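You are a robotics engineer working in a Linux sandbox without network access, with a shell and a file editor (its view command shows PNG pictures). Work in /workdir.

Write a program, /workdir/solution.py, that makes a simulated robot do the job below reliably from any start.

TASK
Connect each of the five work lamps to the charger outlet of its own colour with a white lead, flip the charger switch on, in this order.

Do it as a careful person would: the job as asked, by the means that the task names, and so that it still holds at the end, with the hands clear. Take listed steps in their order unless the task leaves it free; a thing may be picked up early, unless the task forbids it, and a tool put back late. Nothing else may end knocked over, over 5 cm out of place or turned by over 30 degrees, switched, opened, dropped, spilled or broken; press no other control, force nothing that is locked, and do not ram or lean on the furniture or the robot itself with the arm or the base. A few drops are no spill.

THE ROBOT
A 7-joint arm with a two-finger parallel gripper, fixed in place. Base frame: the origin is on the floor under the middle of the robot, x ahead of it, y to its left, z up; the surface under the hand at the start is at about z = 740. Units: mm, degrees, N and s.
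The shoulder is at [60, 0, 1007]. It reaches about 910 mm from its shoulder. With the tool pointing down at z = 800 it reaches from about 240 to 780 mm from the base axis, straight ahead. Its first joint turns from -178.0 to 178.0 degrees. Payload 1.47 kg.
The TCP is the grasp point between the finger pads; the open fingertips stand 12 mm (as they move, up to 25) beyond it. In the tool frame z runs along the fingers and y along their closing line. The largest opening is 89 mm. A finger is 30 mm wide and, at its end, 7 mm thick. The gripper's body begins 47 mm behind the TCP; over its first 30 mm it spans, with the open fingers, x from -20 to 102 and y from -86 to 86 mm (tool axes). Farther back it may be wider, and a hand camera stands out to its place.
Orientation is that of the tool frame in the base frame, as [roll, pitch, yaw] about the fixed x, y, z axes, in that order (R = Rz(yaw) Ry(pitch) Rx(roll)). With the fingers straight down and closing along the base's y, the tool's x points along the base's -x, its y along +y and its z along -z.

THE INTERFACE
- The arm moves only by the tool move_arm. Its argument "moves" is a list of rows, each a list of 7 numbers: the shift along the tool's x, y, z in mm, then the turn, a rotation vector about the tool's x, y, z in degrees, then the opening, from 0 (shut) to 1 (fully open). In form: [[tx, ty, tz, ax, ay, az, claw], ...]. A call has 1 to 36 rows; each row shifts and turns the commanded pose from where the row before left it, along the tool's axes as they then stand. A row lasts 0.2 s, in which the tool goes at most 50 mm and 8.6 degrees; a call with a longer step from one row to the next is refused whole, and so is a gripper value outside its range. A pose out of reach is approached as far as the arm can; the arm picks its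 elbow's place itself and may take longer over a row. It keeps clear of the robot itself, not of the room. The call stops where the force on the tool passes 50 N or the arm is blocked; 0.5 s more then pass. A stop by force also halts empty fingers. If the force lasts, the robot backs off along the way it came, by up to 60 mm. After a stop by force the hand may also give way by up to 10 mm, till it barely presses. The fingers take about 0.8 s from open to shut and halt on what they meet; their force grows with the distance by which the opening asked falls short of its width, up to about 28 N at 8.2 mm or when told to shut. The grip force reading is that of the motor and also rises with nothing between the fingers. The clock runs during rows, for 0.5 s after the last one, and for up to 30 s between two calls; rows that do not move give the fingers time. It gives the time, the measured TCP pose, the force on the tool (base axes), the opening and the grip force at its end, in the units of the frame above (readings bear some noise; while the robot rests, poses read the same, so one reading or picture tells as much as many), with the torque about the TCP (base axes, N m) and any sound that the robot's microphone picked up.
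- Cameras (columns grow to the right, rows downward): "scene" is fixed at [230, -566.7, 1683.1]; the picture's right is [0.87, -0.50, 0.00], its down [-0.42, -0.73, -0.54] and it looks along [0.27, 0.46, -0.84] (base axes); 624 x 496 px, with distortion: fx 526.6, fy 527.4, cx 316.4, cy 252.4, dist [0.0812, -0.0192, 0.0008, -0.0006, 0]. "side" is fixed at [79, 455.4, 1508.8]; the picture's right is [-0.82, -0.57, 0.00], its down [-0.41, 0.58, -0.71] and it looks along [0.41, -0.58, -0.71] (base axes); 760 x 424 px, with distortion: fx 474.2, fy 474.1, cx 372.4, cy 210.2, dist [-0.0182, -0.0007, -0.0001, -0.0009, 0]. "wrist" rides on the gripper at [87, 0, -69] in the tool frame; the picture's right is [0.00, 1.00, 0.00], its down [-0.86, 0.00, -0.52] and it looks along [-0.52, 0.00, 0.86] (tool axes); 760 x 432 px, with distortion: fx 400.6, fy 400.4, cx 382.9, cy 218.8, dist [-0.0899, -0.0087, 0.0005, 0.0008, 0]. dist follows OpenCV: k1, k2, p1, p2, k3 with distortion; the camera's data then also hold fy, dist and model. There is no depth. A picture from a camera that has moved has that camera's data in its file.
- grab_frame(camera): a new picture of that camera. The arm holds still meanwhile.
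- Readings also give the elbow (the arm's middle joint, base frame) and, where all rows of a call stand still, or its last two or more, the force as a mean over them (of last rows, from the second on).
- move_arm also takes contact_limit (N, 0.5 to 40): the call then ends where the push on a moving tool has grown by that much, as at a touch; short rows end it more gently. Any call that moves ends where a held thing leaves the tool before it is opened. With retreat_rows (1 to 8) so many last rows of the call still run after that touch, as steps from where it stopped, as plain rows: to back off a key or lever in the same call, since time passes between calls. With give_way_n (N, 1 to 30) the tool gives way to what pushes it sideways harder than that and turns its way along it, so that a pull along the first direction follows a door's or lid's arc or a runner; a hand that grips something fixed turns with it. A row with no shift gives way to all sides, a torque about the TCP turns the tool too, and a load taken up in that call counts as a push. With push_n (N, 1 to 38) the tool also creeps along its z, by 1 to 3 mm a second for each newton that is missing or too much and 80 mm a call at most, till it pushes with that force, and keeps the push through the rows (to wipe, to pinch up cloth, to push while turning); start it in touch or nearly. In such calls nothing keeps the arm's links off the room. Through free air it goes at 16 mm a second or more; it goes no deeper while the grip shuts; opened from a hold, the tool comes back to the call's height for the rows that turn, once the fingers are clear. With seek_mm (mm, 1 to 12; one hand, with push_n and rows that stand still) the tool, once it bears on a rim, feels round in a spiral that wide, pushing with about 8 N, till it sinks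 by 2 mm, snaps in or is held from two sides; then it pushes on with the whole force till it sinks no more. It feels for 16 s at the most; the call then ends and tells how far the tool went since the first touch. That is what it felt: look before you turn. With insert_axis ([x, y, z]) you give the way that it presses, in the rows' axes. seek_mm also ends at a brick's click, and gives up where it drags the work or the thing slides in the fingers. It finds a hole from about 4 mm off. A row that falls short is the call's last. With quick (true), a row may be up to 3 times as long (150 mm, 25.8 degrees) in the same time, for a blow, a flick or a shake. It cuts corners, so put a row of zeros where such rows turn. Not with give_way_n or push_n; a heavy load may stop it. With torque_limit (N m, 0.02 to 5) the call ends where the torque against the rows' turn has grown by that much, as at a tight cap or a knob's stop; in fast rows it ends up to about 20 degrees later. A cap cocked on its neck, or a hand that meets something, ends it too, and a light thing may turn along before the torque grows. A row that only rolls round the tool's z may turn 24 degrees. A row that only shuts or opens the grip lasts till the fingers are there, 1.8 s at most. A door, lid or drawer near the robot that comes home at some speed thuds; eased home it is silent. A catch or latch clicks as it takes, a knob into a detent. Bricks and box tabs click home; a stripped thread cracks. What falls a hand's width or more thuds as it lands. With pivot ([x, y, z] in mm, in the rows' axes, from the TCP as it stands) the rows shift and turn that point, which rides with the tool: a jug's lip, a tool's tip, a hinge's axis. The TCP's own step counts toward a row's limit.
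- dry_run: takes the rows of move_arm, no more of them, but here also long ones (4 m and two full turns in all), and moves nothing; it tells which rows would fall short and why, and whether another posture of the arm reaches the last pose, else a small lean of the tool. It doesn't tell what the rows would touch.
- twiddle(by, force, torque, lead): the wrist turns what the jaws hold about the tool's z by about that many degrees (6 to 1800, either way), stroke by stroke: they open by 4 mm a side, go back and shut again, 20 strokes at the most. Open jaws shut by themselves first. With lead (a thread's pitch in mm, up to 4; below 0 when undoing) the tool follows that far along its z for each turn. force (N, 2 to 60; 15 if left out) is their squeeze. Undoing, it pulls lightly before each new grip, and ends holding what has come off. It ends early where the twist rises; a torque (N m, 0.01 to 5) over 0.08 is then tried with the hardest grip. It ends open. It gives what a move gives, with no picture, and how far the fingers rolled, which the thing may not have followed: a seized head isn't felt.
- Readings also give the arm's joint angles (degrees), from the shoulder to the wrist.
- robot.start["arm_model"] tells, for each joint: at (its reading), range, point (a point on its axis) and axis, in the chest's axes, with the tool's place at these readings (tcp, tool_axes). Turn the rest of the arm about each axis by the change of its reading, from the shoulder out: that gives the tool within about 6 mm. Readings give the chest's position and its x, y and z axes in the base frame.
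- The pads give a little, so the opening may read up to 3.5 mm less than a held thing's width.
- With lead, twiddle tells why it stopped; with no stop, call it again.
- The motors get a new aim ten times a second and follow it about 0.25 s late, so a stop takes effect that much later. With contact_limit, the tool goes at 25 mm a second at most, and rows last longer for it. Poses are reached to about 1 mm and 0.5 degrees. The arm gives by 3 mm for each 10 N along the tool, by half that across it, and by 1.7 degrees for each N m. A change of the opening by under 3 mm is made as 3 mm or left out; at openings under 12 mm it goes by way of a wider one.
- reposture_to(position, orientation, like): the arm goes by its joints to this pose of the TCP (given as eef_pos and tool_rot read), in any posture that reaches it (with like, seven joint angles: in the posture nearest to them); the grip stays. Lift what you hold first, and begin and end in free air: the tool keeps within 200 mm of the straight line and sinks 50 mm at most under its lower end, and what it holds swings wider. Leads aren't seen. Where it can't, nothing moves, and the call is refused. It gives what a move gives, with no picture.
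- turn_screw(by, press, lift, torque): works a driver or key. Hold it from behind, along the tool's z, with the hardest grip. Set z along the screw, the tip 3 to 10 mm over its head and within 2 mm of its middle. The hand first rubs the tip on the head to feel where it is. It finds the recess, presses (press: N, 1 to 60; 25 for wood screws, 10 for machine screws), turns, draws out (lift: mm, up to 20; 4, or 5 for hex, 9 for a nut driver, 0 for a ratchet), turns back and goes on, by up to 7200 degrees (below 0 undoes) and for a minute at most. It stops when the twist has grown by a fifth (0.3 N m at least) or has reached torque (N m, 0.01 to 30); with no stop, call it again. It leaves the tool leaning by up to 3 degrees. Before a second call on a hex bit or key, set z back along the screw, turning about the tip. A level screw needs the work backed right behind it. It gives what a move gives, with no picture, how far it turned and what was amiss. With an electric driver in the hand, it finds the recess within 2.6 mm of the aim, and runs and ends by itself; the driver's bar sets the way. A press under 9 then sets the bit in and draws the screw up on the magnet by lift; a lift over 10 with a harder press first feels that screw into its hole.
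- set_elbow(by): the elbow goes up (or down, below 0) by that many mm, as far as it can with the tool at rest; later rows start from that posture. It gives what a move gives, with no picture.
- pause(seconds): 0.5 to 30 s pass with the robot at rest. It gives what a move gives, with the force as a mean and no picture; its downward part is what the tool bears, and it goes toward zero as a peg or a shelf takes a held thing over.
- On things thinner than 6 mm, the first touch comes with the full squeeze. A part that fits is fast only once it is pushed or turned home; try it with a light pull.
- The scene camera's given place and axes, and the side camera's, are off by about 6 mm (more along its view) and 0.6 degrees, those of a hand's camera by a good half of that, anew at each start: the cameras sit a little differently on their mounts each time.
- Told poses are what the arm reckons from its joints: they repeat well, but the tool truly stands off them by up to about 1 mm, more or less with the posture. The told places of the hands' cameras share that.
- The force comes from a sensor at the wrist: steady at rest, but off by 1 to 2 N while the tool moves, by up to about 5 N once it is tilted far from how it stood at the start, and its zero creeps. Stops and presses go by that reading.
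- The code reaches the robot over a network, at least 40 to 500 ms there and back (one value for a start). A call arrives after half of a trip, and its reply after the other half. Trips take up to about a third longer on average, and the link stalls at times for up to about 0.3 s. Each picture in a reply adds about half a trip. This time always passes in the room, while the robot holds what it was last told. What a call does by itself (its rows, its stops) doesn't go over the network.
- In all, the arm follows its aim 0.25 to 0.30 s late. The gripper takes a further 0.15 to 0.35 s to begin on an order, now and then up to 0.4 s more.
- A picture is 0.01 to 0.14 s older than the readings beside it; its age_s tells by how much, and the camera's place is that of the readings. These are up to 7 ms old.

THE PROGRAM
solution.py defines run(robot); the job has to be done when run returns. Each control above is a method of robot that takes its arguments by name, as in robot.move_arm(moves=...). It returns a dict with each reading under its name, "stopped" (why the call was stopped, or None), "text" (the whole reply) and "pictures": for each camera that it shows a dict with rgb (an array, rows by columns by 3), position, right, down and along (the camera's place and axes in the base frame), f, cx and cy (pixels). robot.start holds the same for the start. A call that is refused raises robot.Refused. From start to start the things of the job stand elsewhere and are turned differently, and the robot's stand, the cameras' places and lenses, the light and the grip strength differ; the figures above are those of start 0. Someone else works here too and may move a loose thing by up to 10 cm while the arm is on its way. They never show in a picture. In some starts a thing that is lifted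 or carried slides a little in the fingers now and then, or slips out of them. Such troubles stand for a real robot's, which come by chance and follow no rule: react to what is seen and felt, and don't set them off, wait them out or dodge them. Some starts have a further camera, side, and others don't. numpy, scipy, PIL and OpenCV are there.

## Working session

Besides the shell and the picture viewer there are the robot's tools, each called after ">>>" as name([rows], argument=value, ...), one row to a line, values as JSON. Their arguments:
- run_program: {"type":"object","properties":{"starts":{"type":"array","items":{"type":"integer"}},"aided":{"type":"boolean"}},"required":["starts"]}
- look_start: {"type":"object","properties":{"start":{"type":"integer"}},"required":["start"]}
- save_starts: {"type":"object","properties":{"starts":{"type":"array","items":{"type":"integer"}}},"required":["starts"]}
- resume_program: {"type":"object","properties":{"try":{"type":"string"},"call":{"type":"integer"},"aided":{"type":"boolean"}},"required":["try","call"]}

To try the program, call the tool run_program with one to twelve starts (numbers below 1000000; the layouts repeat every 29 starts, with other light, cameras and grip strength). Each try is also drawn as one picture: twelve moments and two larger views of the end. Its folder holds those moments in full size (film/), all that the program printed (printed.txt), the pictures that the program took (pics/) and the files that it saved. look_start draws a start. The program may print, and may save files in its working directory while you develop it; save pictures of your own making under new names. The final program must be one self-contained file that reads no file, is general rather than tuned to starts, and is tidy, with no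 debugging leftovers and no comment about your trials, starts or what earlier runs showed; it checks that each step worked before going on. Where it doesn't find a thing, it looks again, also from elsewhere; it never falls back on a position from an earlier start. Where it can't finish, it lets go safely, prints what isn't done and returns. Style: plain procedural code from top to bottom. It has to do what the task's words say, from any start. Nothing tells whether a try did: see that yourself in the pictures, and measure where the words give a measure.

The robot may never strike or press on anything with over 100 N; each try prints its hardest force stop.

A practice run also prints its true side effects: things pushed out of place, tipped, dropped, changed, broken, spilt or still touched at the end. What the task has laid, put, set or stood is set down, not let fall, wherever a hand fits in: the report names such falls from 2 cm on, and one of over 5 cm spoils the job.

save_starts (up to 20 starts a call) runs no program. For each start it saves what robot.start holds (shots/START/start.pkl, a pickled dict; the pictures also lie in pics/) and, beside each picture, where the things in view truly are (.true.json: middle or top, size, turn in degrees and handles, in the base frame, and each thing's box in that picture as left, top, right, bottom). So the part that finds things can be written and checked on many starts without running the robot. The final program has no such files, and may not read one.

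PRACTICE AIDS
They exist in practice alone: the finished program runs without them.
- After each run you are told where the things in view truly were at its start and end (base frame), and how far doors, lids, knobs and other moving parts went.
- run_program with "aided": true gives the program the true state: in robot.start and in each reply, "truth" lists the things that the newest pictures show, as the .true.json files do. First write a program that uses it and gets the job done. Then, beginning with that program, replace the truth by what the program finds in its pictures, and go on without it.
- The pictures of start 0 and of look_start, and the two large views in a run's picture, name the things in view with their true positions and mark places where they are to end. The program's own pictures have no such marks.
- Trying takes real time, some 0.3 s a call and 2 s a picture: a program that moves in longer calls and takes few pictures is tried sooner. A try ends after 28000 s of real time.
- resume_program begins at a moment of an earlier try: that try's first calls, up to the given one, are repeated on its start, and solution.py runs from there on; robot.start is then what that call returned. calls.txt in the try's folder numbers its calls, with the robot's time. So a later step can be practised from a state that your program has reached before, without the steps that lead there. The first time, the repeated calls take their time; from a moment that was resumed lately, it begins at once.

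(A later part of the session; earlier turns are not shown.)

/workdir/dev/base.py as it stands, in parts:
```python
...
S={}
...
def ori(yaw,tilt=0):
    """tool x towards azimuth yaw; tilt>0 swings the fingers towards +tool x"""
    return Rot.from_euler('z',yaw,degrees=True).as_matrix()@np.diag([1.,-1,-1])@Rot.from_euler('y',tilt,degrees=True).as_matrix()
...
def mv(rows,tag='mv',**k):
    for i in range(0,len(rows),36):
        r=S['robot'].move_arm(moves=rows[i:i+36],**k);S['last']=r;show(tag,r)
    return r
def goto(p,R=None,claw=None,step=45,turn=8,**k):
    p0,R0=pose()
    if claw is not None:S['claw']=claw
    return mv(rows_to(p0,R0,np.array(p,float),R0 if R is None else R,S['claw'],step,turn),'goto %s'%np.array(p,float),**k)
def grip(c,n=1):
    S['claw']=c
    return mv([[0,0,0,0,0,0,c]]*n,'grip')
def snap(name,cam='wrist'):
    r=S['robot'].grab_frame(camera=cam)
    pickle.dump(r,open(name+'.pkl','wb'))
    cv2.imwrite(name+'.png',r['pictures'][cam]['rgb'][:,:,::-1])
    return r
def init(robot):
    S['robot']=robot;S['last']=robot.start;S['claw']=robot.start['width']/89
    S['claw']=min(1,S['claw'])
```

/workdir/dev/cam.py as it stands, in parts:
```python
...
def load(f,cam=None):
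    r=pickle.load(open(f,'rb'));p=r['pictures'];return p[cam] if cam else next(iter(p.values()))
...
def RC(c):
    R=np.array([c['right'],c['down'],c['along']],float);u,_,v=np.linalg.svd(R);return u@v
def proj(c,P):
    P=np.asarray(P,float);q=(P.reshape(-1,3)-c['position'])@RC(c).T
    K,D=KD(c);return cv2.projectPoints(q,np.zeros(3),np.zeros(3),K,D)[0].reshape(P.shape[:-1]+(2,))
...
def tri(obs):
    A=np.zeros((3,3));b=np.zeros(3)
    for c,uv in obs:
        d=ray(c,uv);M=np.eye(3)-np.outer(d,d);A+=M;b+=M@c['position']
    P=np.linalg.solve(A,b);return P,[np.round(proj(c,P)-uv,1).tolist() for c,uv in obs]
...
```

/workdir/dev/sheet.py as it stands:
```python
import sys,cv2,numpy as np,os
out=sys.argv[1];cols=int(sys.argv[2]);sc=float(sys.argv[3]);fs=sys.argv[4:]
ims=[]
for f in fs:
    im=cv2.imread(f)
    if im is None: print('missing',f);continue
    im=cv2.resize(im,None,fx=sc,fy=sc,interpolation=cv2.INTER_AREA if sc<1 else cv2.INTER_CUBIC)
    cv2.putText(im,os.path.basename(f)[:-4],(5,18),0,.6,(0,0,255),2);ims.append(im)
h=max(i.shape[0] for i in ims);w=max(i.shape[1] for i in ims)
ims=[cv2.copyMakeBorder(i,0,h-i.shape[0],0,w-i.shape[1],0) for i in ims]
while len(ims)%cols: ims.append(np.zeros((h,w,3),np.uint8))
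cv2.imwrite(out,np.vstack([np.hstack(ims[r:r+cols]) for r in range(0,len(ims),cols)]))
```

>>> resume_program(try="runs/004_start0", call=19, aided=true)

```text
start 0: the program ran to its end; ended at 40 s after 21 calls; force stops 0; side effects: none; picture: runs/005_start0/film.png
truly, at the start (base frame, mm): charging lead middle [438.0, 249.0, 742.0]; charging plug middle [464.0, 123.0, 746.0], turned -84.0 degrees; charging plug middle [505.0, 139.0, 746.0], turned -56.0 degrees; charging lead middle [640.0, 249.0, 742.0]; charging plug middle [589.0, 141.0, 746.0], turned 12.0 degrees; charging plug middle [627.0, 118.0, 746.0], turned 74.0 degrees; charging lead middle [543.0, -87.0, 742.0]; charging plug middle [580.0, 36.0, 746.0], turned -108.0 degrees; charging plug middle [619.0, 16.0, 746.0], turned -127.0 degrees; charging lead middle [555.0, -328.0, 742.0]; charging plug middle [573.0, -232.0, 746.0], turned -163.0 degrees; charging plug middle [615.0, -217.0, 746.0], turned 57.0 degrees; charging lead middle [567.0, -473.0, 742.0]; charging plug middle [561.0, -344.0, 746.0], turned -172.0 degrees; charging plug middle [605.0, -350.0, 746.0], turned -107.0 degrees; charger switch middle [739.0, -176.0, 818.0], slid to 0.0 (shut 0.0, open 14.0)
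truly, at the end (base frame, mm): charging lead middle [438.0, 249.0, 742.0]; charging plug middle [464.0, 123.0, 746.0], turned -84.0 degrees; charging plug middle [505.0, 139.0, 746.0], turned -56.0 degrees; charging lead middle [575.0, 213.0, 748.0]; charging plug middle [662.0, 151.0, 776.0], turned 138.0 degrees; charging plug middle [627.0, 117.0, 746.0], turned -43.0 degrees; charging lead middle [543.0, -87.0, 742.0]; charging plug middle [580.0, 36.0, 746.0], turned -108.0 degrees; charging plug middle [619.0, 16.0, 746.0], turned -127.0 degrees; charging lead middle [555.0, -328.0, 742.0]; charging plug middle [573.0, -232.0, 746.0], turned -163.0 degrees; charging plug middle [615.0, -217.0, 746.0], turned 57.0 degrees; charging lead middle [567.0, -473.0, 742.0]; charging plug middle [561.0, -344.0, 746.0], turned -172.0 degrees; charging plug middle [605.0, -350.0, 746.0], turned -107.0 degrees; charger switch middle [739.0, -176.0, 818.0], slid to 0.0 (shut 0.0, open 14.0)
truly, parts that move: charger switch slides from 0 (shut) to 14 (open) mm: 0 at the start, 0 to 0 on the way, 0 at the end
-0.03] w 11.8 28.0 q [152, -57, -120, 90, -53, 65, -136] None
    ['mean force: [-1.28, -1.2, 1.0]']
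mv t 23.6 [648.3, 150.8, 796.6] [-180.0, 0.1, 179.8] F [-2.5, -1.4, 0.8] T [-0.07, 0.0, -0.05] w 11.8 28.0 q [152, -57, -120, 89, -53, 65, -136] None
    ['mean force: [-2.33, -1.51, 0.8]']
mv t 24.8 [649.8, 150.9, 796.6] [-179.9, 0.1, 179.8] F [-4.6, -1.9, 2.7] T [-0.07, 0.0, -0.07] w 11.8 27.5 q [152, -57, -120, 89, -53, 65, -136] None
    ['mean force: [-4.42, -1.76, 2.02]']
mv t 26.0 [650.5, 150.7, 796.5] [180.0, 0.0, 179.9] F [-5.8, -1.7, 2.9] T [-0.05, 0.0, -0.06] w 11.8 28.0 q [152, -57, -121, 89, -53, 66, -137] None
    ['mean force: [-5.82, -1.77, 2.77]']
mv t 27.3 [651.6, 151.5, 796.9] [-179.9, 0.0, 179.9] F [-7.0, -1.9, 2.9] T [-0.05, 0.02, -0.07] w 11.8 27.6 q [152, -58, -121, 88, -53, 66, -137] None
    ['mean force: [-6.76, -1.87, 2.88]']
mv t 28.5 [652.9, 151.5, 796.8] [-179.9, -0.1, 179.9] F [-8.1, -2.7, 3.5] T [-0.04, 0.02, -0.08] w 11.8 28.1 q [152, -58, -121, 88, -53, 66, -137] None
    ['mean force: [-7.96, -2.66, 3.45]']
mv t 29.8 [654.9, 151.2, 796.7] [-179.9, -0.1, 179.9] F [-7.7, -2.6, 3.6] T [-0.03, 0.1, -0.08] w 11.8 27.9 q [153, -58, -121, 87, -53, 66, -137] None
    ['mean force: [-7.94, -2.42, 3.45]']
mv t 31.0 [655.5, 151.5, 796.6] [180.0, -0.1, -180.0] F [-8.2, -2.0, 3.6] T [-0.08, 0.06, -0.07] w 11.8 27.9 q [153, -58, -121, 87, -53, 66, -137] None
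    ['mean force: [-8.13, -2.12, 3.43]', 'heard: snap']
mv t 32.4 [656.5, 151.4, 796.8] [-179.9, -0.2, 179.9] F [-10.5, -2.9, 4.7] T [-0.12, 0.09, -0.11] w 11.8 28.3 q [153, -58, -121, 86, -53, 67, -137] None
    ['mean force: [-10.51, -3.15, 4.63]']
mv t 33.6 [656.6, 151.4, 796.8] [-179.8, -0.4, 179.9] F [-12.7, -3.7, 5.5] T [-0.09, 0.13, -0.14] w 11.8 28.1 q [153, -58, -121, 86, -53, 67, -138] None
    ['mean force: [-12.67, -3.71, 5.58]']
[([662.0, 151.0, 776.0], 107.0, 90)]
grip t 36.1 [656.6, 151.4, 796.9] [-179.8, -0.4, 179.8] F [-0.1, -0.1, 0.2] T [0.01, -0.03, -0.01] w 21.8 0.1 q [153, -58, -121, 86, -53, 67, -137] None
    ['mean force: [-0.2, -0.1, 0.12]']
[([662.0, 151.0, 776.0], 104.0, 90)]
mv t 37.5 [661.6, 151.0, 856.2] [-180.0, 0.3, 179.8] F [-0.2, 0.4, 0.0] T [-0.06, -0.04, 0.0] w 21.8 0.1 q [152, -55, -117, 84, -50, 72, -139] None
[([662.0, 151.0, 776.0], 138.0, 90)]
goto [600. 151. 850.] t 39.3 [599.1, 151.2, 849.7] [-180.0, 0.1, 179.8] F [0.1, 0.1, 0.2] T [-0.02, 0.0, 0.0] w 88.8 0.1 q [142, -47, -113, 102, -48, 66, -134] None
[([662.0, 151.0, 776.0], 138.0, 90)]
```

```bash
cd /workdir/dev; cat > e4.py <<'E'
def plugs(r):
    return [(t['centre'],t['yaw'],t['tilt']) for t in r['truth'] if 'plug' in t['name'] and t['centre'][2]>750]
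def run(robot):
    S['robot']=robot;S['claw']=0.
    mv([[0,0,0,0,0,0,0]])
    for dy,dz in [(3.5,0),(2.5,0),(1.5,0),(0,3),(0,-3),(0,2),(0,-2),(-2,0)]:
        print('OFFSET',dy,dz)
        goto([641,151+dy,796.5+dz],ori(180))
        r=mv([[-2,0,0,0,0,0,0]]*6,contact_limit=6)
        r=mv([[0]*7]*2)
        r=mv([[2,0,0,0,0,0,0]]*6)
    goto([642,154,798.5],ori(180))
    r=mv([[0]*7]*10,push_n=20,seek_mm=5,insert_axis=[-1,0,0])
    print(r['text'])
    print(plugs(snap('d1')))
    grip(0.25,2)
    snap('d2')
    mv([[5,0,-30,0,0,0,.25]]*4)
    goto([600,0,920],claw=0.);
    goto([700,-100,900]);
    goto([739,-155,880]);snap('s0')
    goto([739,-155,838],contact_limit=4);snap('s1')
    mv([[0,-2,0,0,0,0,0]]*14,contact_limit=12)
    mv([[0]*7]*2)
    mv([[0,5,0,0,0,0,0],[0,0,-40,0,0,0,0]])
    goto([680,-176,900],claw=1.);snap('s2');snap('s2s','side')
    goto([620,130,900]);snap('s3')
E
cat base.py e4.py > ../solution.py
```

```text
(no output)
```

>>> resume_program(try="runs/004_start0", call=19, aided=true)

```text
start 0: the program ran to its end; ended at 89 s after 53 calls; force stops 0; side effects: none; picture: runs/006_start0/film.png
truly, at the start (base frame, mm): charging lead middle [438.0, 249.0, 742.0]; charging plug middle [464.0, 123.0, 746.0], turned -84.0 degrees; charging plug middle [505.0, 139.0, 746.0], turned -56.0 degrees; charging lead middle [640.0, 249.0, 742.0]; charging plug middle [589.0, 141.0, 746.0], turned 12.0 degrees; charging plug middle [627.0, 118.0, 746.0], turned 74.0 degrees; charging lead middle [543.0, -87.0, 742.0]; charging plug middle [580.0, 36.0, 746.0], turned -108.0 degrees; charging plug middle [619.0, 16.0, 746.0], turned -127.0 degrees; charging lead middle [555.0, -328.0, 742.0]; charging plug middle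 [573.0, -232.0, 746.0], turned -163.0 degrees; charging plug middle [615.0, -217.0, 746.0], turned 57.0 degrees; charging lead middle [567.0, -473.0, 742.0]; charging plug middle [561.0, -344.0, 746.0], turned -172.0 degrees; charging plug middle [605.0, -350.0, 746.0], turned -107.0 degrees; charger switch middle [739.0, -176.0, 818.0], slid to 0.0 (shut 0.0, open 14.0)
truly, at the end (base frame, mm): charging lead middle [438.0, 249.0, 742.0]; charging plug middle [464.0, 123.0, 746.0], turned -84.0 degrees; charging plug middle [505.0, 139.0, 746.0], turned -56.0 degrees; charging lead middle [568.0, 207.0, 748.0]; charging plug middle [663.0, 151.0, 776.0], turned -63.0 degrees; charging plug middle [627.0, 117.0, 746.0], turned -37.0 degrees; charging lead middle [543.0, -87.0, 742.0]; charging plug middle [580.0, 36.0, 746.0], turned -108.0 degrees; charging plug middle [619.0, 16.0, 746.0], turned -127.0 degrees; charging lead middle [555.0, -328.0, 742.0]; charging plug middle [573.0, -232.0, 746.0], turned -163.0 degrees; charging plug middle [615.0, -217.0, 746.0], turned 57.0 degrees; charging lead middle [567.0, -473.0, 742.0]; charging plug middle [561.0, -344.0, 746.0], turned -172.0 degrees; charging plug middle [605.0, -350.0, 746.0], turned -107.0 degrees; charger switch middle [739.0, -190.0, 818.0], slid to 14.0 (shut 0.0, open 14.0)
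truly, parts that move: charger switch slides from 0 (shut) to 14 (open) mm: 0 at the start, 0 to 14 on the way, 14 at the end
0.01]
width: 11.8
gripper_force: 27.6
joint angles: [152.4, -61.3, -117.7, 84.1, -54.5, 70.0, -138.5]
elbow: [320.0, -82.9, 1125.8]
joints allow a turn about the tool's z of: [330.0, -40.0]
the tool went since the first touch: [17.7, -0.9, 0.3]
chest position: [-0.1, -0.2, 1007.2]
chest axes: [[1.0, 0.0, 0.0], [0.0, 1.0, 0.0], [0.0, 0.0, 1.0]]
stopped in row 10: it sank and bears again, or is held from two sides; the commanded pose is now the measured one
[([663.0, 151.0, 776.0], -62.0, 90)]
grip t 67.9 [657.9, 150.8, 796.9] [179.4, -1.7, -179.3] F [0.2, 0.1, 0.0] T [-0.01, 0.04, 0.0] w 21.8 0.1 q [152, -61, -118, 84, -54, 70, -138] None
    ['mean force: [-0.07, 0.09, -0.06]']
mv t 69.7 [641.8, 149.6, 917.2] [179.4, -1.7, -179.2] F [-0.1, -0.2, 0.1] T [0.04, 0.0, 0.0] w 21.8 0.1 q [149, -51, -110, 83, -47, 80, -140] None
goto [600.   0. 920.] t 71.9 [600.3, 0.8, 919.9] [179.4, -1.7, -179.2] F [0.1, -0.1, 0.0] T [0.02, 0.03, -0.01] w 0.0 21.7 q [120, -46, -101, 100, -45, 76, -151] None
goto [ 700. -100.  900.] t 74.1 [699.6, -101.1, 900.9] [179.4, -1.7, -179.3] F [0.2, 0.2, 0.1] T [-0.01, 0.02, 0.0] w 0.0 22.8 q [136, -59, -113, 66, -52, 85, -167] None
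goto [ 739. -155.  880.] t 76.4 [738.4, -154.9, 880.2] [179.6, -1.6, -179.2] F [0.1, 0.1, 0.3] T [-0.01, 0.02, 0.0] w 0.0 22.1 q [146, -80, -85, 39, -87, 102, -175] None
goto [ 739. -155.  838.] t 79.1 [739.9, -155.7, 837.6] [179.6, -1.6, -179.2] F [-0.3, 0.1, 0.2] T [-0.01, -0.04, 0.01] w 0.0 21.9 q [143, -84, -86, 43, -88, 99, -174] None
mv t 82.7 [740.1, -169.6, 837.9] [179.3, -1.1, -179.0] F [5.5, 9.5, 0.0] T [0.05, -0.01, 0.01] w 0.0 21.9 q [143, -84, -86, 42, -88, 98, -176] None
    ['heard: click']
mv t 83.8 [740.0, -169.7, 837.9] [179.3, -1.1, -179.0] F [5.3, 9.5, 0.2] T [0.04, -0.04, 0.01] w 0.0 22.3 q [143, -84, -86, 42, -88, 98, -176] None
    ['mean force: [5.34, 9.3, 0.11]']
mv t 84.8 [736.9, -173.5, 866.5] [179.8, -1.1, -179.8] F [-0.1, 0.1, 0.0] T [0.01, -0.01, 0.0] w 0.0 22.5 q [144, -81, -86, 40, -87, 100, -176] None
    ['out of reach, approached as far as the arm can: row 2 (row 2: joint 7 at its end (1 is at the shoulder); short by 10.0 mm and 0.0 degrees)']
goto [ 680. -176.  900.] t 86.2 [679.0, -175.9, 900.5] [179.8, -0.8, -180.0] F [0.2, 0.2, 0.1] T [-0.02, 0.02, 0.0] w 88.8 0.0 q [125, -80, -80, 68, -84, 104, -165] None
goto [620. 130. 900.] t 88.8 [620.2, 130.1, 900.6] [179.9, -0.9, -180.0] F [-0.1, 0.2, 0.0] T [0.0, -0.02, 0.0] w 88.8 0.1 q [140, -80, -79, 90, -79, 102, -128] None
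```

```bash
cd /workdir/runs/006_start0; sed 's/ q \[[^]]*\]//; s/ T \[[^]]*\]//' printed.txt | cut -c1-170 | grep -v 'mean force\|^goto \[641' ; python3 ../../dev/sheet.py ../../view/s.jpg 2 1 d1.png d2.png s1.png s2.png s3.png s2s.png
```

```text
mv t 18.4 [639.4, 150.6, 794.4] [180.0, 0.2, 179.9] F [-0.2, -0.1, -0.1] w 11.8 27.8 None
OFFSET 3.5 0
mv t 21.1 [647.3, 155.2, 796.2] [180.0, -0.1, 179.9] F [-0.1, 0.1, -0.2] w 11.8 28.3 stopped in row 6: the force on the tool changed by as much as was asked; the commande
mv t 22.1 [646.7, 154.3, 797.4] [180.0, -0.1, 179.9] F [-0.1, 0.3, 0.0] w 11.8 27.9 None
mv t 23.9 [634.0, 155.0, 796.9] [180.0, -0.1, 179.9] F [0.1, -0.1, -0.1] w 11.8 27.4 None
OFFSET 2.5 0
mv t 26.5 [647.8, 152.8, 796.1] [180.0, -0.1, 179.9] F [-0.8, -0.4, 0.0] w 11.8 28.0 stopped in row 6: the force on the tool changed by as much as was asked; the commande
mv t 27.6 [647.8, 152.8, 796.1] [180.0, -0.1, 179.9] F [-0.5, -0.2, 0.0] w 11.8 27.9 None
mv t 29.4 [635.9, 153.1, 796.5] [180.0, 0.0, 179.9] F [0.3, 0.2, 0.0] w 11.8 28.4 None
OFFSET 1.5 0
mv t 32.1 [650.0, 151.6, 796.7] [180.0, 0.0, 179.8] F [2.5, -0.1, -0.9] w 11.8 27.9 stopped in row 6: the force on the tool changed by as much as was asked; the commanded
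mv t 33.1 [650.0, 151.6, 796.7] [180.0, 0.0, 179.8] F [2.3, -0.4, -0.9] w 11.8 28.7 None
mv t 35.0 [636.9, 153.0, 796.7] [180.0, 0.0, 179.9] F [0.0, 0.2, -0.1] w 11.8 27.5 None
OFFSET 0 3
mv t 37.7 [651.0, 150.7, 797.8] [-179.9, -0.5, -179.5] F [-4.3, -0.3, -0.4] w 11.8 28.1 None
mv t 38.7 [651.0, 150.7, 797.7] [-179.9, -0.5, -179.5] F [-4.2, -0.4, -0.7] w 11.8 27.7 None
mv t 40.5 [640.8, 150.5, 798.5] [180.0, -0.2, -179.6] F [1.0, 0.4, -2.5] w 11.8 28.0 None
OFFSET 0 -3
mv t 43.7 [651.7, 151.3, 796.6] [179.8, 0.7, 179.9] F [1.6, -0.1, 0.8] w 11.8 27.5 stopped in row 6: the force on the tool changed by as much as was asked; the commanded 
mv t 44.7 [651.9, 151.3, 796.8] [179.9, 0.4, 179.9] F [0.2, 0.0, 3.8] w 11.8 27.9 None
mv t 46.5 [641.3, 150.7, 796.5] [179.9, 0.6, 179.8] F [5.0, 0.3, 2.3] w 11.8 27.9 None
OFFSET 0 2
mv t 48.7 [640.0, 150.4, 797.3] [179.9, -0.3, -180.0] F [2.0, -0.1, 0.3] w 11.8 28.5 stopped in row 3: the force on the tool changed by as much as was asked; the commande
mv t 49.8 [640.0, 150.5, 797.2] [179.9, -0.1, 179.9] F [2.2, -0.8, 2.0] w 11.8 28.5 None
mv t 51.6 [627.7, 151.3, 797.0] [179.9, -0.3, -179.9] F [0.9, 0.1, 0.8] w 11.8 28.0 None
OFFSET 0 -2
    ['heard: snap']
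mv t 53.9 [643.4, 151.1, 796.6] [-179.8, 0.3, 179.9] F [2.0, -0.6, 1.5] w 11.8 27.8 stopped in row 4: the force on the tool changed by as much as was asked; the commanded
mv t 54.9 [643.4, 151.1, 796.6] [-179.8, 0.3, 179.9] F [1.3, -1.3, 3.8] w 11.8 27.8 None
mv t 56.7 [632.6, 150.8, 796.3] [-179.9, 0.6, -180.0] F [4.6, 0.0, 2.9] w 11.8 28.8 None
OFFSET -2 0
mv t 58.9 [639.0, 151.1, 796.5] [180.0, -0.4, 180.0] F [2.0, -0.7, 0.2] w 11.8 27.5 stopped in row 4: the force on the tool changed by as much as was asked; the commanded
mv t 59.9 [639.0, 151.1, 796.6] [180.0, -0.5, 180.0] F [1.9, -0.5, 0.2] w 11.8 28.1 None
mv t 61.8 [627.6, 151.2, 796.6] [180.0, -0.4, 180.0] F [3.3, 0.2, -0.3] w 11.8 28.3 None
goto [642.  154.  798.5] t 62.6 [638.4, 151.8, 796.7] [-179.7, -1.1, 179.8] F [-4.7, -4.2, 1.3] w 11.8 27.8 None
mv t 66.0 [657.9, 150.8, 796.9] [179.4, -1.7, -179.3] F [-1.1, -0.2, -0.7] w 11.8 27.6 stopped in row 10: it sank and bears again, or is held from two sides; the commande
t: 66.0
eef_pos: [657.9, 150.8, 796.9]
tool_rot: [179.4, -1.7, -179.3]
force: [-1.1, -0.2, -0.7]
ft_torque: [0.0, 0.04, -0.01]
width: 11.8
gripper_force: 27.6
joint angles: [152.4, -61.3, -117.7, 84.1, -54.5, 70.0, -138.5]
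elbow: [320.0, -82.9, 1125.8]
joints allow a turn about the tool's z of: [330.0, -40.0]
the tool went since the first touch: [17.7, -0.9, 0.3]
chest position: [-0.1, -0.2, 1007.2]
chest axes: [[1.0, 0.0, 0.0], [0.0, 1.0, 0.0], [0.0, 0.0, 1.0]]
stopped in row 10: it sank and bears again, or is held from two sides; the commanded pose is now the measured one
[([663.0, 151.0, 776.0], -62.0, 90)]
grip t 67.9 [657.9, 150.8, 796.9] [179.4, -1.7, -179.3] F [0.2, 0.1, 0.0] w 21.8 0.1 None
mv t 69.7 [641.8, 149.6, 917.2] [179.4, -1.7, -179.2] F [-0.1, -0.2, 0.1] w 21.8 0.1 None
goto [600.   0. 920.] t 71.9 [600.3, 0.8, 919.9] [179.4, -1.7, -179.2] F [0.1, -0.1, 0.0] w 0.0 21.7 None
goto [ 700. -100.  900.] t 74.1 [699.6, -101.1, 900.9] [179.4, -1.7, -179.3] F [0.2, 0.2, 0.1] w 0.0 22.8 None
goto [ 739. -155.  880.] t 76.4 [738.4, -154.9, 880.2] [179.6, -1.6, -179.2] F [0.1, 0.1, 0.3] w 0.0 22.1 None
goto [ 739. -155.  838.] t 79.1 [739.9, -155.7, 837.6] [179.6, -1.6, -179.2] F [-0.3, 0.1, 0.2] w 0.0 21.9 None
mv t 82.7 [740.1, -169.6, 837.9] [179.3, -1.1, -179.0] F [5.5, 9.5, 0.0] w 0.0 21.9 None
    ['heard: click']
mv t 83.8 [740.0, -169.7, 837.9] [179.3, -1.1, -179.0] F [5.3, 9.5, 0.2] w 0.0 22.3 None
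mv t 84.8 [736.9, -173.5, 866.5] [179.8, -1.1, -179.8] F [-0.1, 0.1, 0.0] w 0.0 22.5 None
    ['out of reach, approached as far as the arm can: row 2 (row 2: joint 7 at its end (1 is at the shoulder); short by 10.0 mm and 0.0 degrees)']
goto [ 680. -176.  900.] t 86.2 [679.0, -175.9, 900.5] [179.8, -0.8, -180.0] F [0.2, 0.2, 0.1] w 88.8 0.0 None
goto [620. 130. 900.] t 88.8 [620.2, 130.1, 900.6] [179.9, -0.9, -180.0] F [-0.1, 0.2, 0.0] w 88.8 0.1 None
```

View /workdir/view/s.jpg

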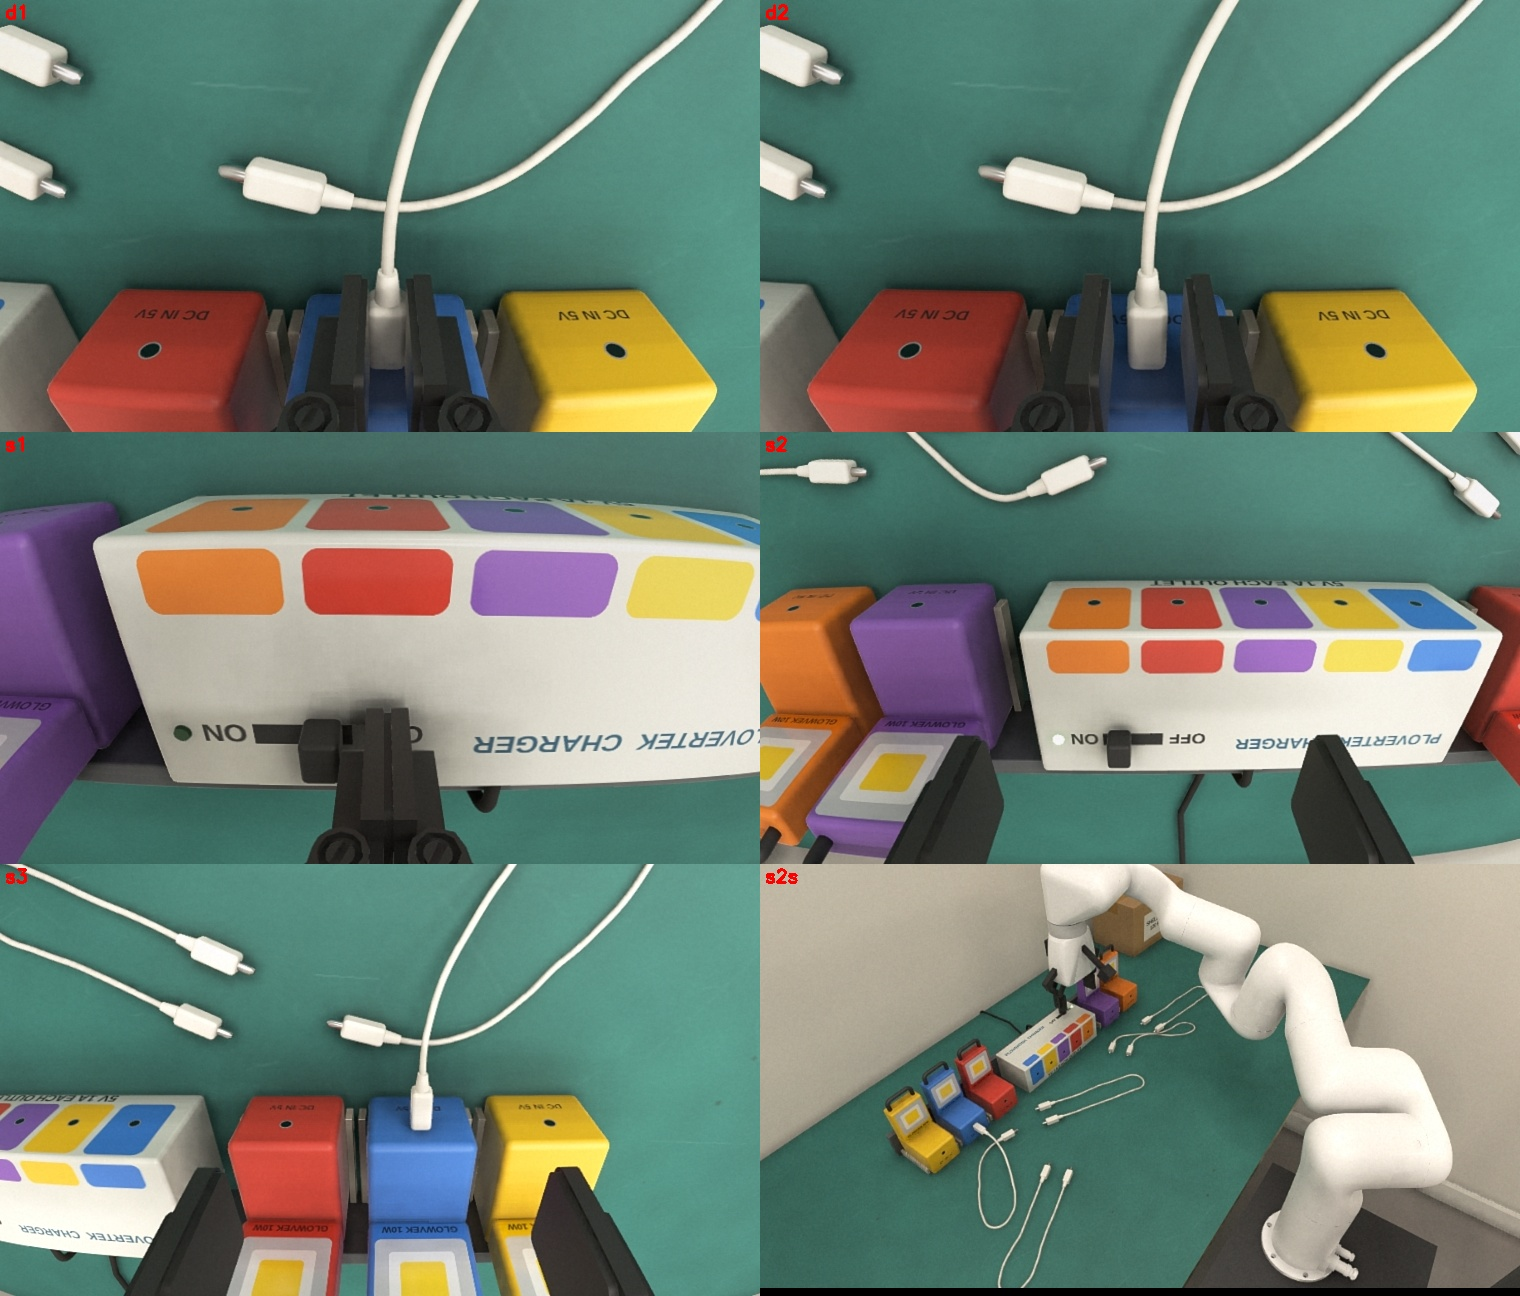

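```bash
cd /workdir/dev; cat > e5.py <<'E'
def run(robot):
    init(robot)
    goto([450,-150,1050],ori(180),1.0)
    goto([500,100,1000],ori(-90));
    goto([500,100,1000],ori(0));
    goto([520,100,1000],ori(90));snap('f0')
    goto([600,120,1000],ori(180));snap('f1')
    goto([680,120,960],ori(180,-10));snap('f2')
    goto([550,120,900],ori(180,-30));snap('f3')
    goto([560,250,900],ori(170,-30));snap('f4')
    goto([680,120,960],ori(90,0));snap('f5')
    goto([700,300,960],ori(90,-20));snap('f6')
    goto([700,100,1000],ori(0,0));snap('f7')
    goto([780,100,960],ori(0,30));snap('f8')
    goto([700,100,940],ori(0,60));snap('f9')
E
cat base.py e5.py > ../solution.py
```

```text
(no output)
```

>>> run_program(starts=[19])

```text
start 19: the program ran to its end; ended at 40 s after 23 calls; force stops 0; side effects: none; picture: runs/007_start19/film.png
truly, at the start (base frame, mm): charging lead middle [414.0, 114.0, 742.0]; charging plug middle [416.0, -15.0, 746.0], turned -94.0 degrees; charging plug middle [460.0, -7.0, 746.0], turned -66.0 degrees; charging lead middle [629.0, 203.0, 742.0]; charging plug middle [588.0, 89.0, 746.0], turned -30.0 degrees; charging plug middle [628.0, 71.0, 746.0], turned 78.0 degrees; charging lead middle [535.0, -221.0, 742.0]; charging plug middle [543.0, -130.0, 746.0], turned -177.0 degrees; charging plug middle [583.0, -111.0, 746.0], turned -160.0 degrees; charging lead middle [470.0, -440.0, 742.0]; charging plug middle [462.0, -312.0, 746.0], turned -76.0 degrees; charging plug middle [506.0, -317.0, 746.0], turned 84.0 degrees; charging lead middle [661.0, -453.0, 742.0]; charging plug middle [591.0, -345.0, 746.0], turned -58.0 degrees; charging plug middle [631.0, -327.0, 746.0], turned -77.0 degrees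; charger switch middle [739.0, -176.0, 818.0], slid to 0.0 (shut 0.0, open 14.0)
truly, at the end (base frame, mm): charging lead middle [414.0, 114.0, 742.0]; charging plug middle [416.0, -15.0, 746.0], turned -94.0 degrees; charging plug middle [460.0, -7.0, 746.0], turned -66.0 degrees; charging lead middle [629.0, 203.0, 742.0]; charging plug middle [588.0, 89.0, 746.0], turned -30.0 degrees; charging plug middle [628.0, 71.0, 746.0], turned 78.0 degrees; charging lead middle [535.0, -221.0, 742.0]; charging plug middle [543.0, -130.0, 746.0], turned -177.0 degrees; charging plug middle [583.0, -111.0, 746.0], turned -160.0 degrees; charging lead middle [470.0, -440.0, 742.0]; charging plug middle [462.0, -312.0, 746.0], turned -76.0 degrees; charging plug middle [506.0, -317.0, 746.0], turned 84.0 degrees; charging lead middle [661.0, -453.0, 742.0]; charging plug middle [591.0, -345.0, 746.0], turned -58.0 degrees; charging plug middle [631.0, -327.0, 746.0], turned -77.0 degrees; charger switch middle [739.0, -176.0, 818.0], slid to 0.0 (shut 0.0, open 14.0)
truly, parts that move: charger switch slides from 0 (shut) to 14 (open) mm: 0 at the start, 0 to 0 on the way, 0 at the end
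goto [ 450. -150. 1050.] t 1.8 [450.0, -149.4, 1049.6] [180.0, -0.2, 180.0] F [-0.1, -0.1, -0.3] T [0.03, -0.02, 0.0] w 88.7 0.1 q [-20, -12, 0, 116, 0, 76, 159] None
goto [ 500.  100. 1000.] t 5.3 [500.3, 99.5, 1001.1] [180.0, 0.1, -90.0] F [0.1, 0.0, -0.1] T [-0.01, 0.01, 0.0] w 88.7 0.0 q [0, -5, 12, 116, 1, 68, 102] None
goto [ 500.  100. 1000.] t 8.6 [500.5, 99.6, 1000.4] [179.9, -0.2, 0.2] F [-0.1, 0.3, 0.0] T [-0.04, -0.01, 0.0] w 88.7 0.0 q [3, -5, 9, 117, 1, 68, 12] None
goto [ 520.  100. 1000.] t 11.9 [519.9, 99.2, 999.8] [179.9, 0.1, 89.7] F [0.3, 0.3, 0.2] T [-0.05, 0.04, 0.01] w 88.7 0.0 q [5, -1, 7, 113, 0, 68, -77] None
goto [ 600.  120. 1000.] t 15.8 [600.8, 120.1, 999.2] [-179.9, -0.1, -180.0] F [-0.2, 0.1, 0.2] T [-0.01, -0.03, 0.0] w 88.7 0.0 q [2, 16, 12, 92, -4, 73, -165] None
goto [680. 120. 960.] t 17.7 [679.8, 120.2, 961.0] [179.7, 9.6, 179.8] F [0.3, 0.5, 0.3] T [-0.07, 0.04, -0.01] w 88.7 0.2 q [3, 25, 11, 88, -8, 58, -164] None
goto [550. 120. 900.] t 20.1 [549.9, 119.2, 898.5] [-179.7, 30.5, -180.0] F [-0.2, 0.0, 0.3] T [0.0, 0.0, 0.0] w 88.7 0.0 q [4, -1, 8, 142, -34, 11, -136] None
goto [560. 250. 900.] t 22.9 [559.2, 249.8, 900.7] [-179.8, 29.8, 170.2] F [0.2, 0.1, 0.1] T [-0.01, 0.04, -0.01] w 88.7 0.0 q [15, 10, 16, 124, -46, 31, -103] None
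goto [680. 120. 960.] t 27.5 [680.9, 121.0, 959.4] [-179.9, -0.3, 90.3] F [-0.3, 0.0, 0.0] T [0.0, -0.05, 0.0] w 88.7 0.1 q [5, 34, 9, 72, -5, 75, -77] None
goto [700. 300. 960.] t 29.9 [692.0, 232.3, 960.0] [179.8, 12.5, 90.1] F [0.0, 0.1, 0.1] T [-0.02, 0.0, 0.0] w 88.7 0.2 q [24, 62, 5, 23, -16, 100, -66] None
    ['out of reach, approached as far as the arm can: row 4 (row 4: the arm is stretched; short by 33.0 mm and 4.0 degrees)']
goto [ 700.  100. 1000.] t 34.0 [699.8, 98.8, 999.6] [-179.9, 0.3, -0.4] F [-0.1, 0.1, 0.0] T [-0.02, -0.01, 0.0] w 88.7 0.1 q [11, 39, -4, 57, 2, 85, 8] None
goto [780. 100. 960.] t 36.4 [780.4, 100.7, 960.1] [-179.8, -30.1, 0.0] F [0.0, 0.3, 0.2] T [-0.04, 0.01, -0.02] w 88.7 0.2 q [14, 32, -6, 86, -2, 32, 11] None
goto [700. 100. 940.] t 39.6 [699.9, 98.2, 939.3] [-179.9, -60.0, 0.1] F [-0.2, 0.4, 0.3] T [-0.03, 0.03, -0.06] w 88.7 0.1 q [52, 30, -47, 128, -8, -29, 30] None
```

```bash
cd /workdir/runs/007_start19; python3 ../../dev/sheet.py ../../view/s.jpg 2 1 f1.png f2.png f3.png f5.png f6.png f7.png f8.png f9.png
```

```text
(no output)
```

View /workdir/view/s.jpg

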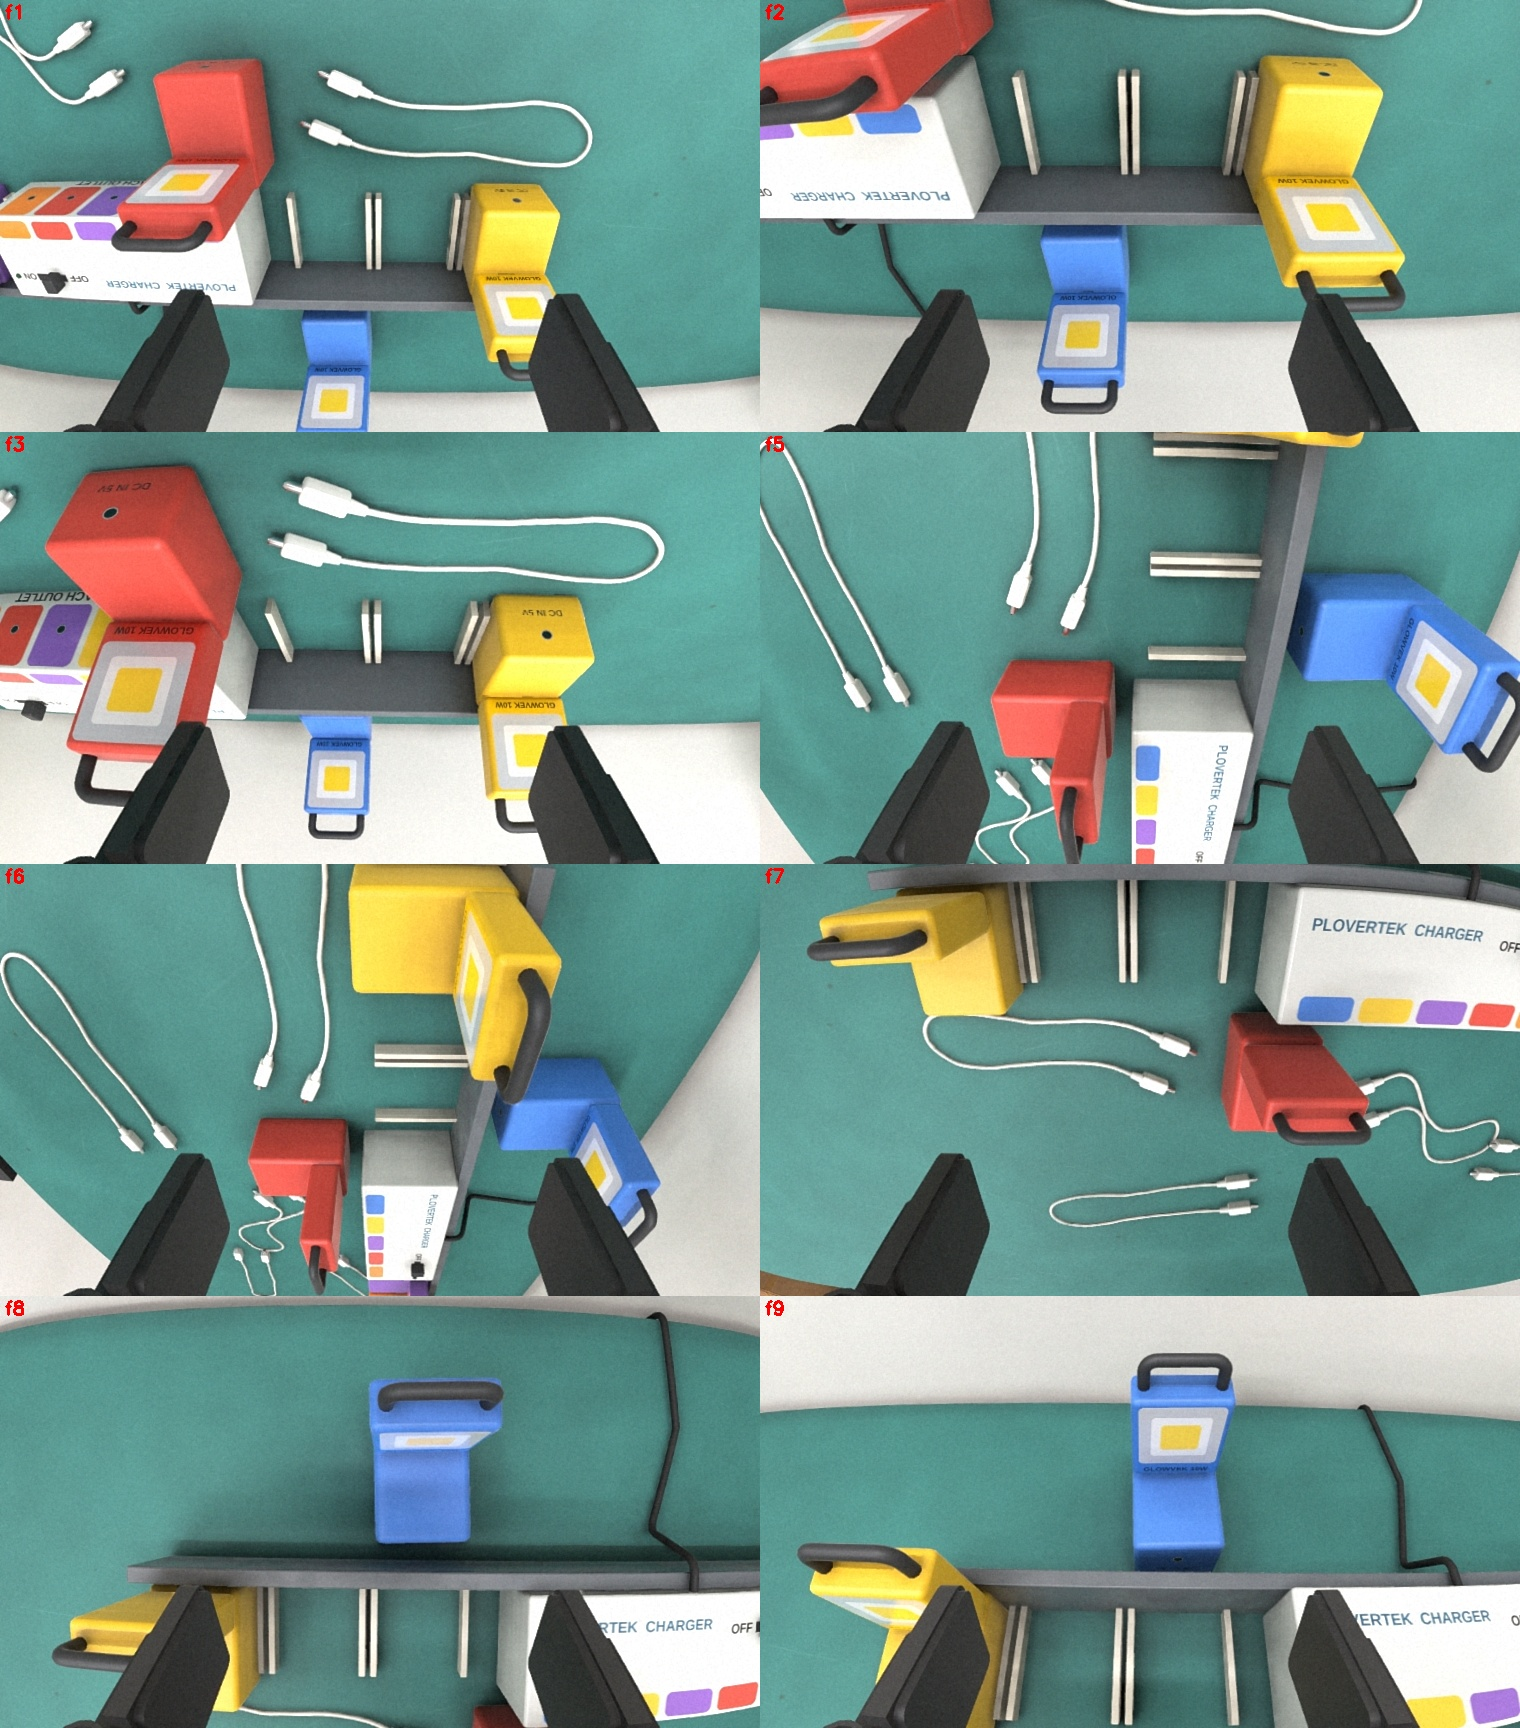

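```bash
cd /workdir/dev; cat > m1.py <<'E'
from cam import *
from scipy.optimize import minimize
C={n:load(f'../runs/007_start19/{n}.pkl') for n in ['f1','f2','f3','f4','f5','f6','f7','f8','f9']}
def T(**k): return tri([(C[n],np.array(uv,float)) for n,uv in k.items()])
print('up top front +y',T(f9=(371,85),f8=(370,133),f2=(365,371)))
print('up top front -y',T(f9=(474,85),f8=(503,133),f2=(278,371)))
print('base top front +y',T(f9=(373,249),f8=(375,245),f5=(545,157)))
print('base top front -y',T(f9=(464,249),f8=(470,245),f5=(555,247)))
print('handle',T(f9=(425,62),f8=(440,94),f2=(318,408)))
print('hole',T(f9=(418,264),f5=(541,200)))
print('yellow hole',T(f1=(517,200),f2=(565,74),f3=(547,203)))
print('red hole',T(f1=(206,66),f3=(110,81)))
print('guide front top',T(f2=(259,77),f3=(273,179),f5=(389,220),f1=(291,199)))
print('guide2',T(f2=(363,75),f1=(369,198),f5=(391,140)))
print('guide3',T(f2=(375,75),f1=(378,198),f5=(392,126)))
print('guide back top',T(f2=(275,173),f1=(298,267),f5=(486,221)))
print('rail end top front',T(f8=(128,285),f7=(110,7)))
def boxes(p):
    x,y,w,d,h,u0,u1,wu,hu=p
    return [np.array([[a,y+b,c] for a in (x,x+d) for b in (-w/2,w/2) for c in (740,740+h)]),np.array([[x+a,y+b,c] for a in (u0,u1) for b in (-wu/2,wu/2) for c in (740+h,740+hu)])]
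ims=[]
for n in ['f3','f5','f6','f7']:
    im=C[n]['rgb'][:,:,::-1].copy()
    for xy in ((584,10),(676,232)):
      for B in boxes([*xy,64,84,62,56,82,62,134]):
        for i in range(8):
            for k in (1,2,4):
                if not i&k:
                    L=np.linspace(B[i],B[i|k],8);cv2.polylines(im,[(proj(C[n],L)*8).astype(np.int32)],False,(255,0,255),1,cv2.LINE_AA,3)
    ims.append(im)
cv2.imwrite('../view/s.jpg',np.vstack([np.hstack(ims[:2]),np.hstack(ims[2:])]))
E
python3 m1.py
```

```text
up top front +y (array([862. , 106.6, 874.3]), [[-1.2, 15.7], [1.5, -6.3], [-0.1, 10.0]])
up top front -y (array([862.2,  43.3, 874.4]), [[0.5, 15.8], [1.0, -6.1], [1.0, 9.9]])
base top front +y (array([798.4, 106.8, 781.1]), [[-1.3, 10.4], [0.2, -0.6], [10.6, 3.0]])
base top front -y (array([801.3,  44.2, 797.8]), [[-2.6, -2.9], [-1.7, -2.8], [-6.1, 3.0]])
handle (array([873.4,  74.3, 891.2]), [[-0.3, 3.6], [4.5, -1.3], [2.4, 2.1]])
hole (array([797.3,  72.8, 775.1]), [[0.0, 0.1], [0.1, 0.0]])
yellow hole (array([672.9, 231.7, 777.2]), [[0.1, -0.2], [-2.2, 0.3], [1.8, 0.4]])
red hole (array([563.2,  -7.1, 776.4]), [[-0.7, -0.3], [1.2, 0.2]])
guide front top (array([686.8,  36.6, 747.5]), [[0.6, 1.7], [0.0, -1.1], [-0.3, 2.1], [1.4, -0.7]])
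guide2 (array([687.2, 107.1, 745.8]), [[-0.9, 1.3], [0.4, -0.5], [-0.5, -0.4]])
guide3 (array([688.4, 115.7, 742.5]), [[-0.2, 1.1], [0.9, -1.1], [0.2, 0.9]])
guide back top (array([770.7,  31.6, 739.5]), [[0.4, 0.0], [0.9, -1.1], [0.9, 1.7]])
rail end top front (array([784.6, 228.5, 871.4]), [[3.2, 0.1], [-3.3, 0.1]])
```

```bash
cd /workdir/dev; cat > m2.py <<'E'
from cam import *
from scipy.optimize import minimize
from scipy import ndimage as ni
C={n:load(f'../runs/007_start19/{n}.pkl') for n in ['f1','f2','f3','f4','f5','f6','f7','f8','f9']}
def masks(c):
    h=cv2.cvtColor(cv2.GaussianBlur(c['rgb'],(0,0),.8),cv2.COLOR_RGB2HSV).astype(int);H,Sa,V=h[...,0],h[...,1],h[...,2]
    green=(H>70)&(H<95)&(Sa>70)
    return dict(red=((H<7)|(H>172))&(Sa>110),blue=(H>98)&(H<120)&(Sa>100),yellow=(H>18)&(H<34)&(Sa>110)),green|((Sa<25)&(V>170))
Ms={n:masks(c) for n,c in C.items()}
def boxes(x,y,w,d,h,u0,u1,wu,hu):
    return [np.array([[a,y+b,c] for a in (x,x+d) for b in (-w/2,w/2) for c in (740,740+h)]),np.array([[x+a,y+b,c] for a in (u0,u1) for b in (-wu/2,wu/2) for c in (740+h,740+hu)])]
def edges(B): return np.vstack([np.linspace(B[i],B[i|k],5) for i in range(8) for k in (1,2,4) if not i&k])
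use=dict(red=['f1','f3','f5','f6','f7'],blue=['f2','f3','f5','f6','f8','f9'],yellow=['f2','f3','f6','f7'])
W={}
for col in use:
    for n in use[col]:
        m=ni.binary_fill_holes(Ms[n][0][col]);W[col,n]=m.astype(np.float32)-(Ms[n][1]&~m)
def cost(p):
    s=0
    for k,col in enumerate(use):
        for n in use[col]:
            im=np.zeros((432,760),np.uint8)
            for B in boxes(p[2*k],p[2*k+1],*p[6:]):
                cv2.fillConvexPoly(im,cv2.convexHull((proj(C[n],edges(B))*16).astype(np.int32)),255,cv2.LINE_AA,4)
            s-=(im*W[col,n]).sum()/255+0.0-0.15*im.sum()/255
    return s
p=np.array([563,-7,797,73,674,232,64,90,62,62,88,62,134.])
for st in (4,2,1,.5,.25):
    imp=True;c0=cost(p)
    while imp:
        imp=False
        for i in range(len(p)):
            for sg in (1,-1):
                q=p.copy();q[i]+=sg*st;c=cost(q)
                if c<c0:p,c0,imp=q,c,True
print(p)
ims=[]
for n in ['f3','f5','f6','f7']:
    im=C[n]['rgb'][:,:,::-1].copy()
    for k in range(3):
      Bs=boxes(p[2*k],p[2*k+1],*p[6:]);x,y=p[2*k],p[2*k+1]
      Bs.append(np.array([[x+a,y+b,c] for a in (71,79) for b in (-28,28) for c in (875,897)]))
      if k==0:Bs.append(np.array([[a,b,c] for a in (765,777) for b in (-380,275) for c in (740,800)]))
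      for B in Bs:
        for i in range(8):
            for k in (1,2,4):
                if not i&k:
                    L=np.linspace(B[i],B[i|k],30);q=(L-C[n]['position'])@RC(C[n]).T;L=L[(q[:,2]>0)&(np.hypot(q[:,0],q[:,1])<1.3*q[:,2])]
                    if len(L)>1:cv2.polylines(im,[(proj(C[n],L)*8).astype(np.int32)],False,(255,0,255),1,cv2.LINE_AA,3)
    ims.append(im)
cv2.imwrite('../view/s.jpg',np.vstack([np.hstack(ims[:2]),np.hstack(ims[2:])]))
E
time python3 m2.py
```

```text
[566.5  -9.5 800.5  74.  678.  233.   64.2  87.2  51.5  61.   84.2  63.  129. ]
real	0m11.983s
user	0m12.016s
sys	0m0.172s
```

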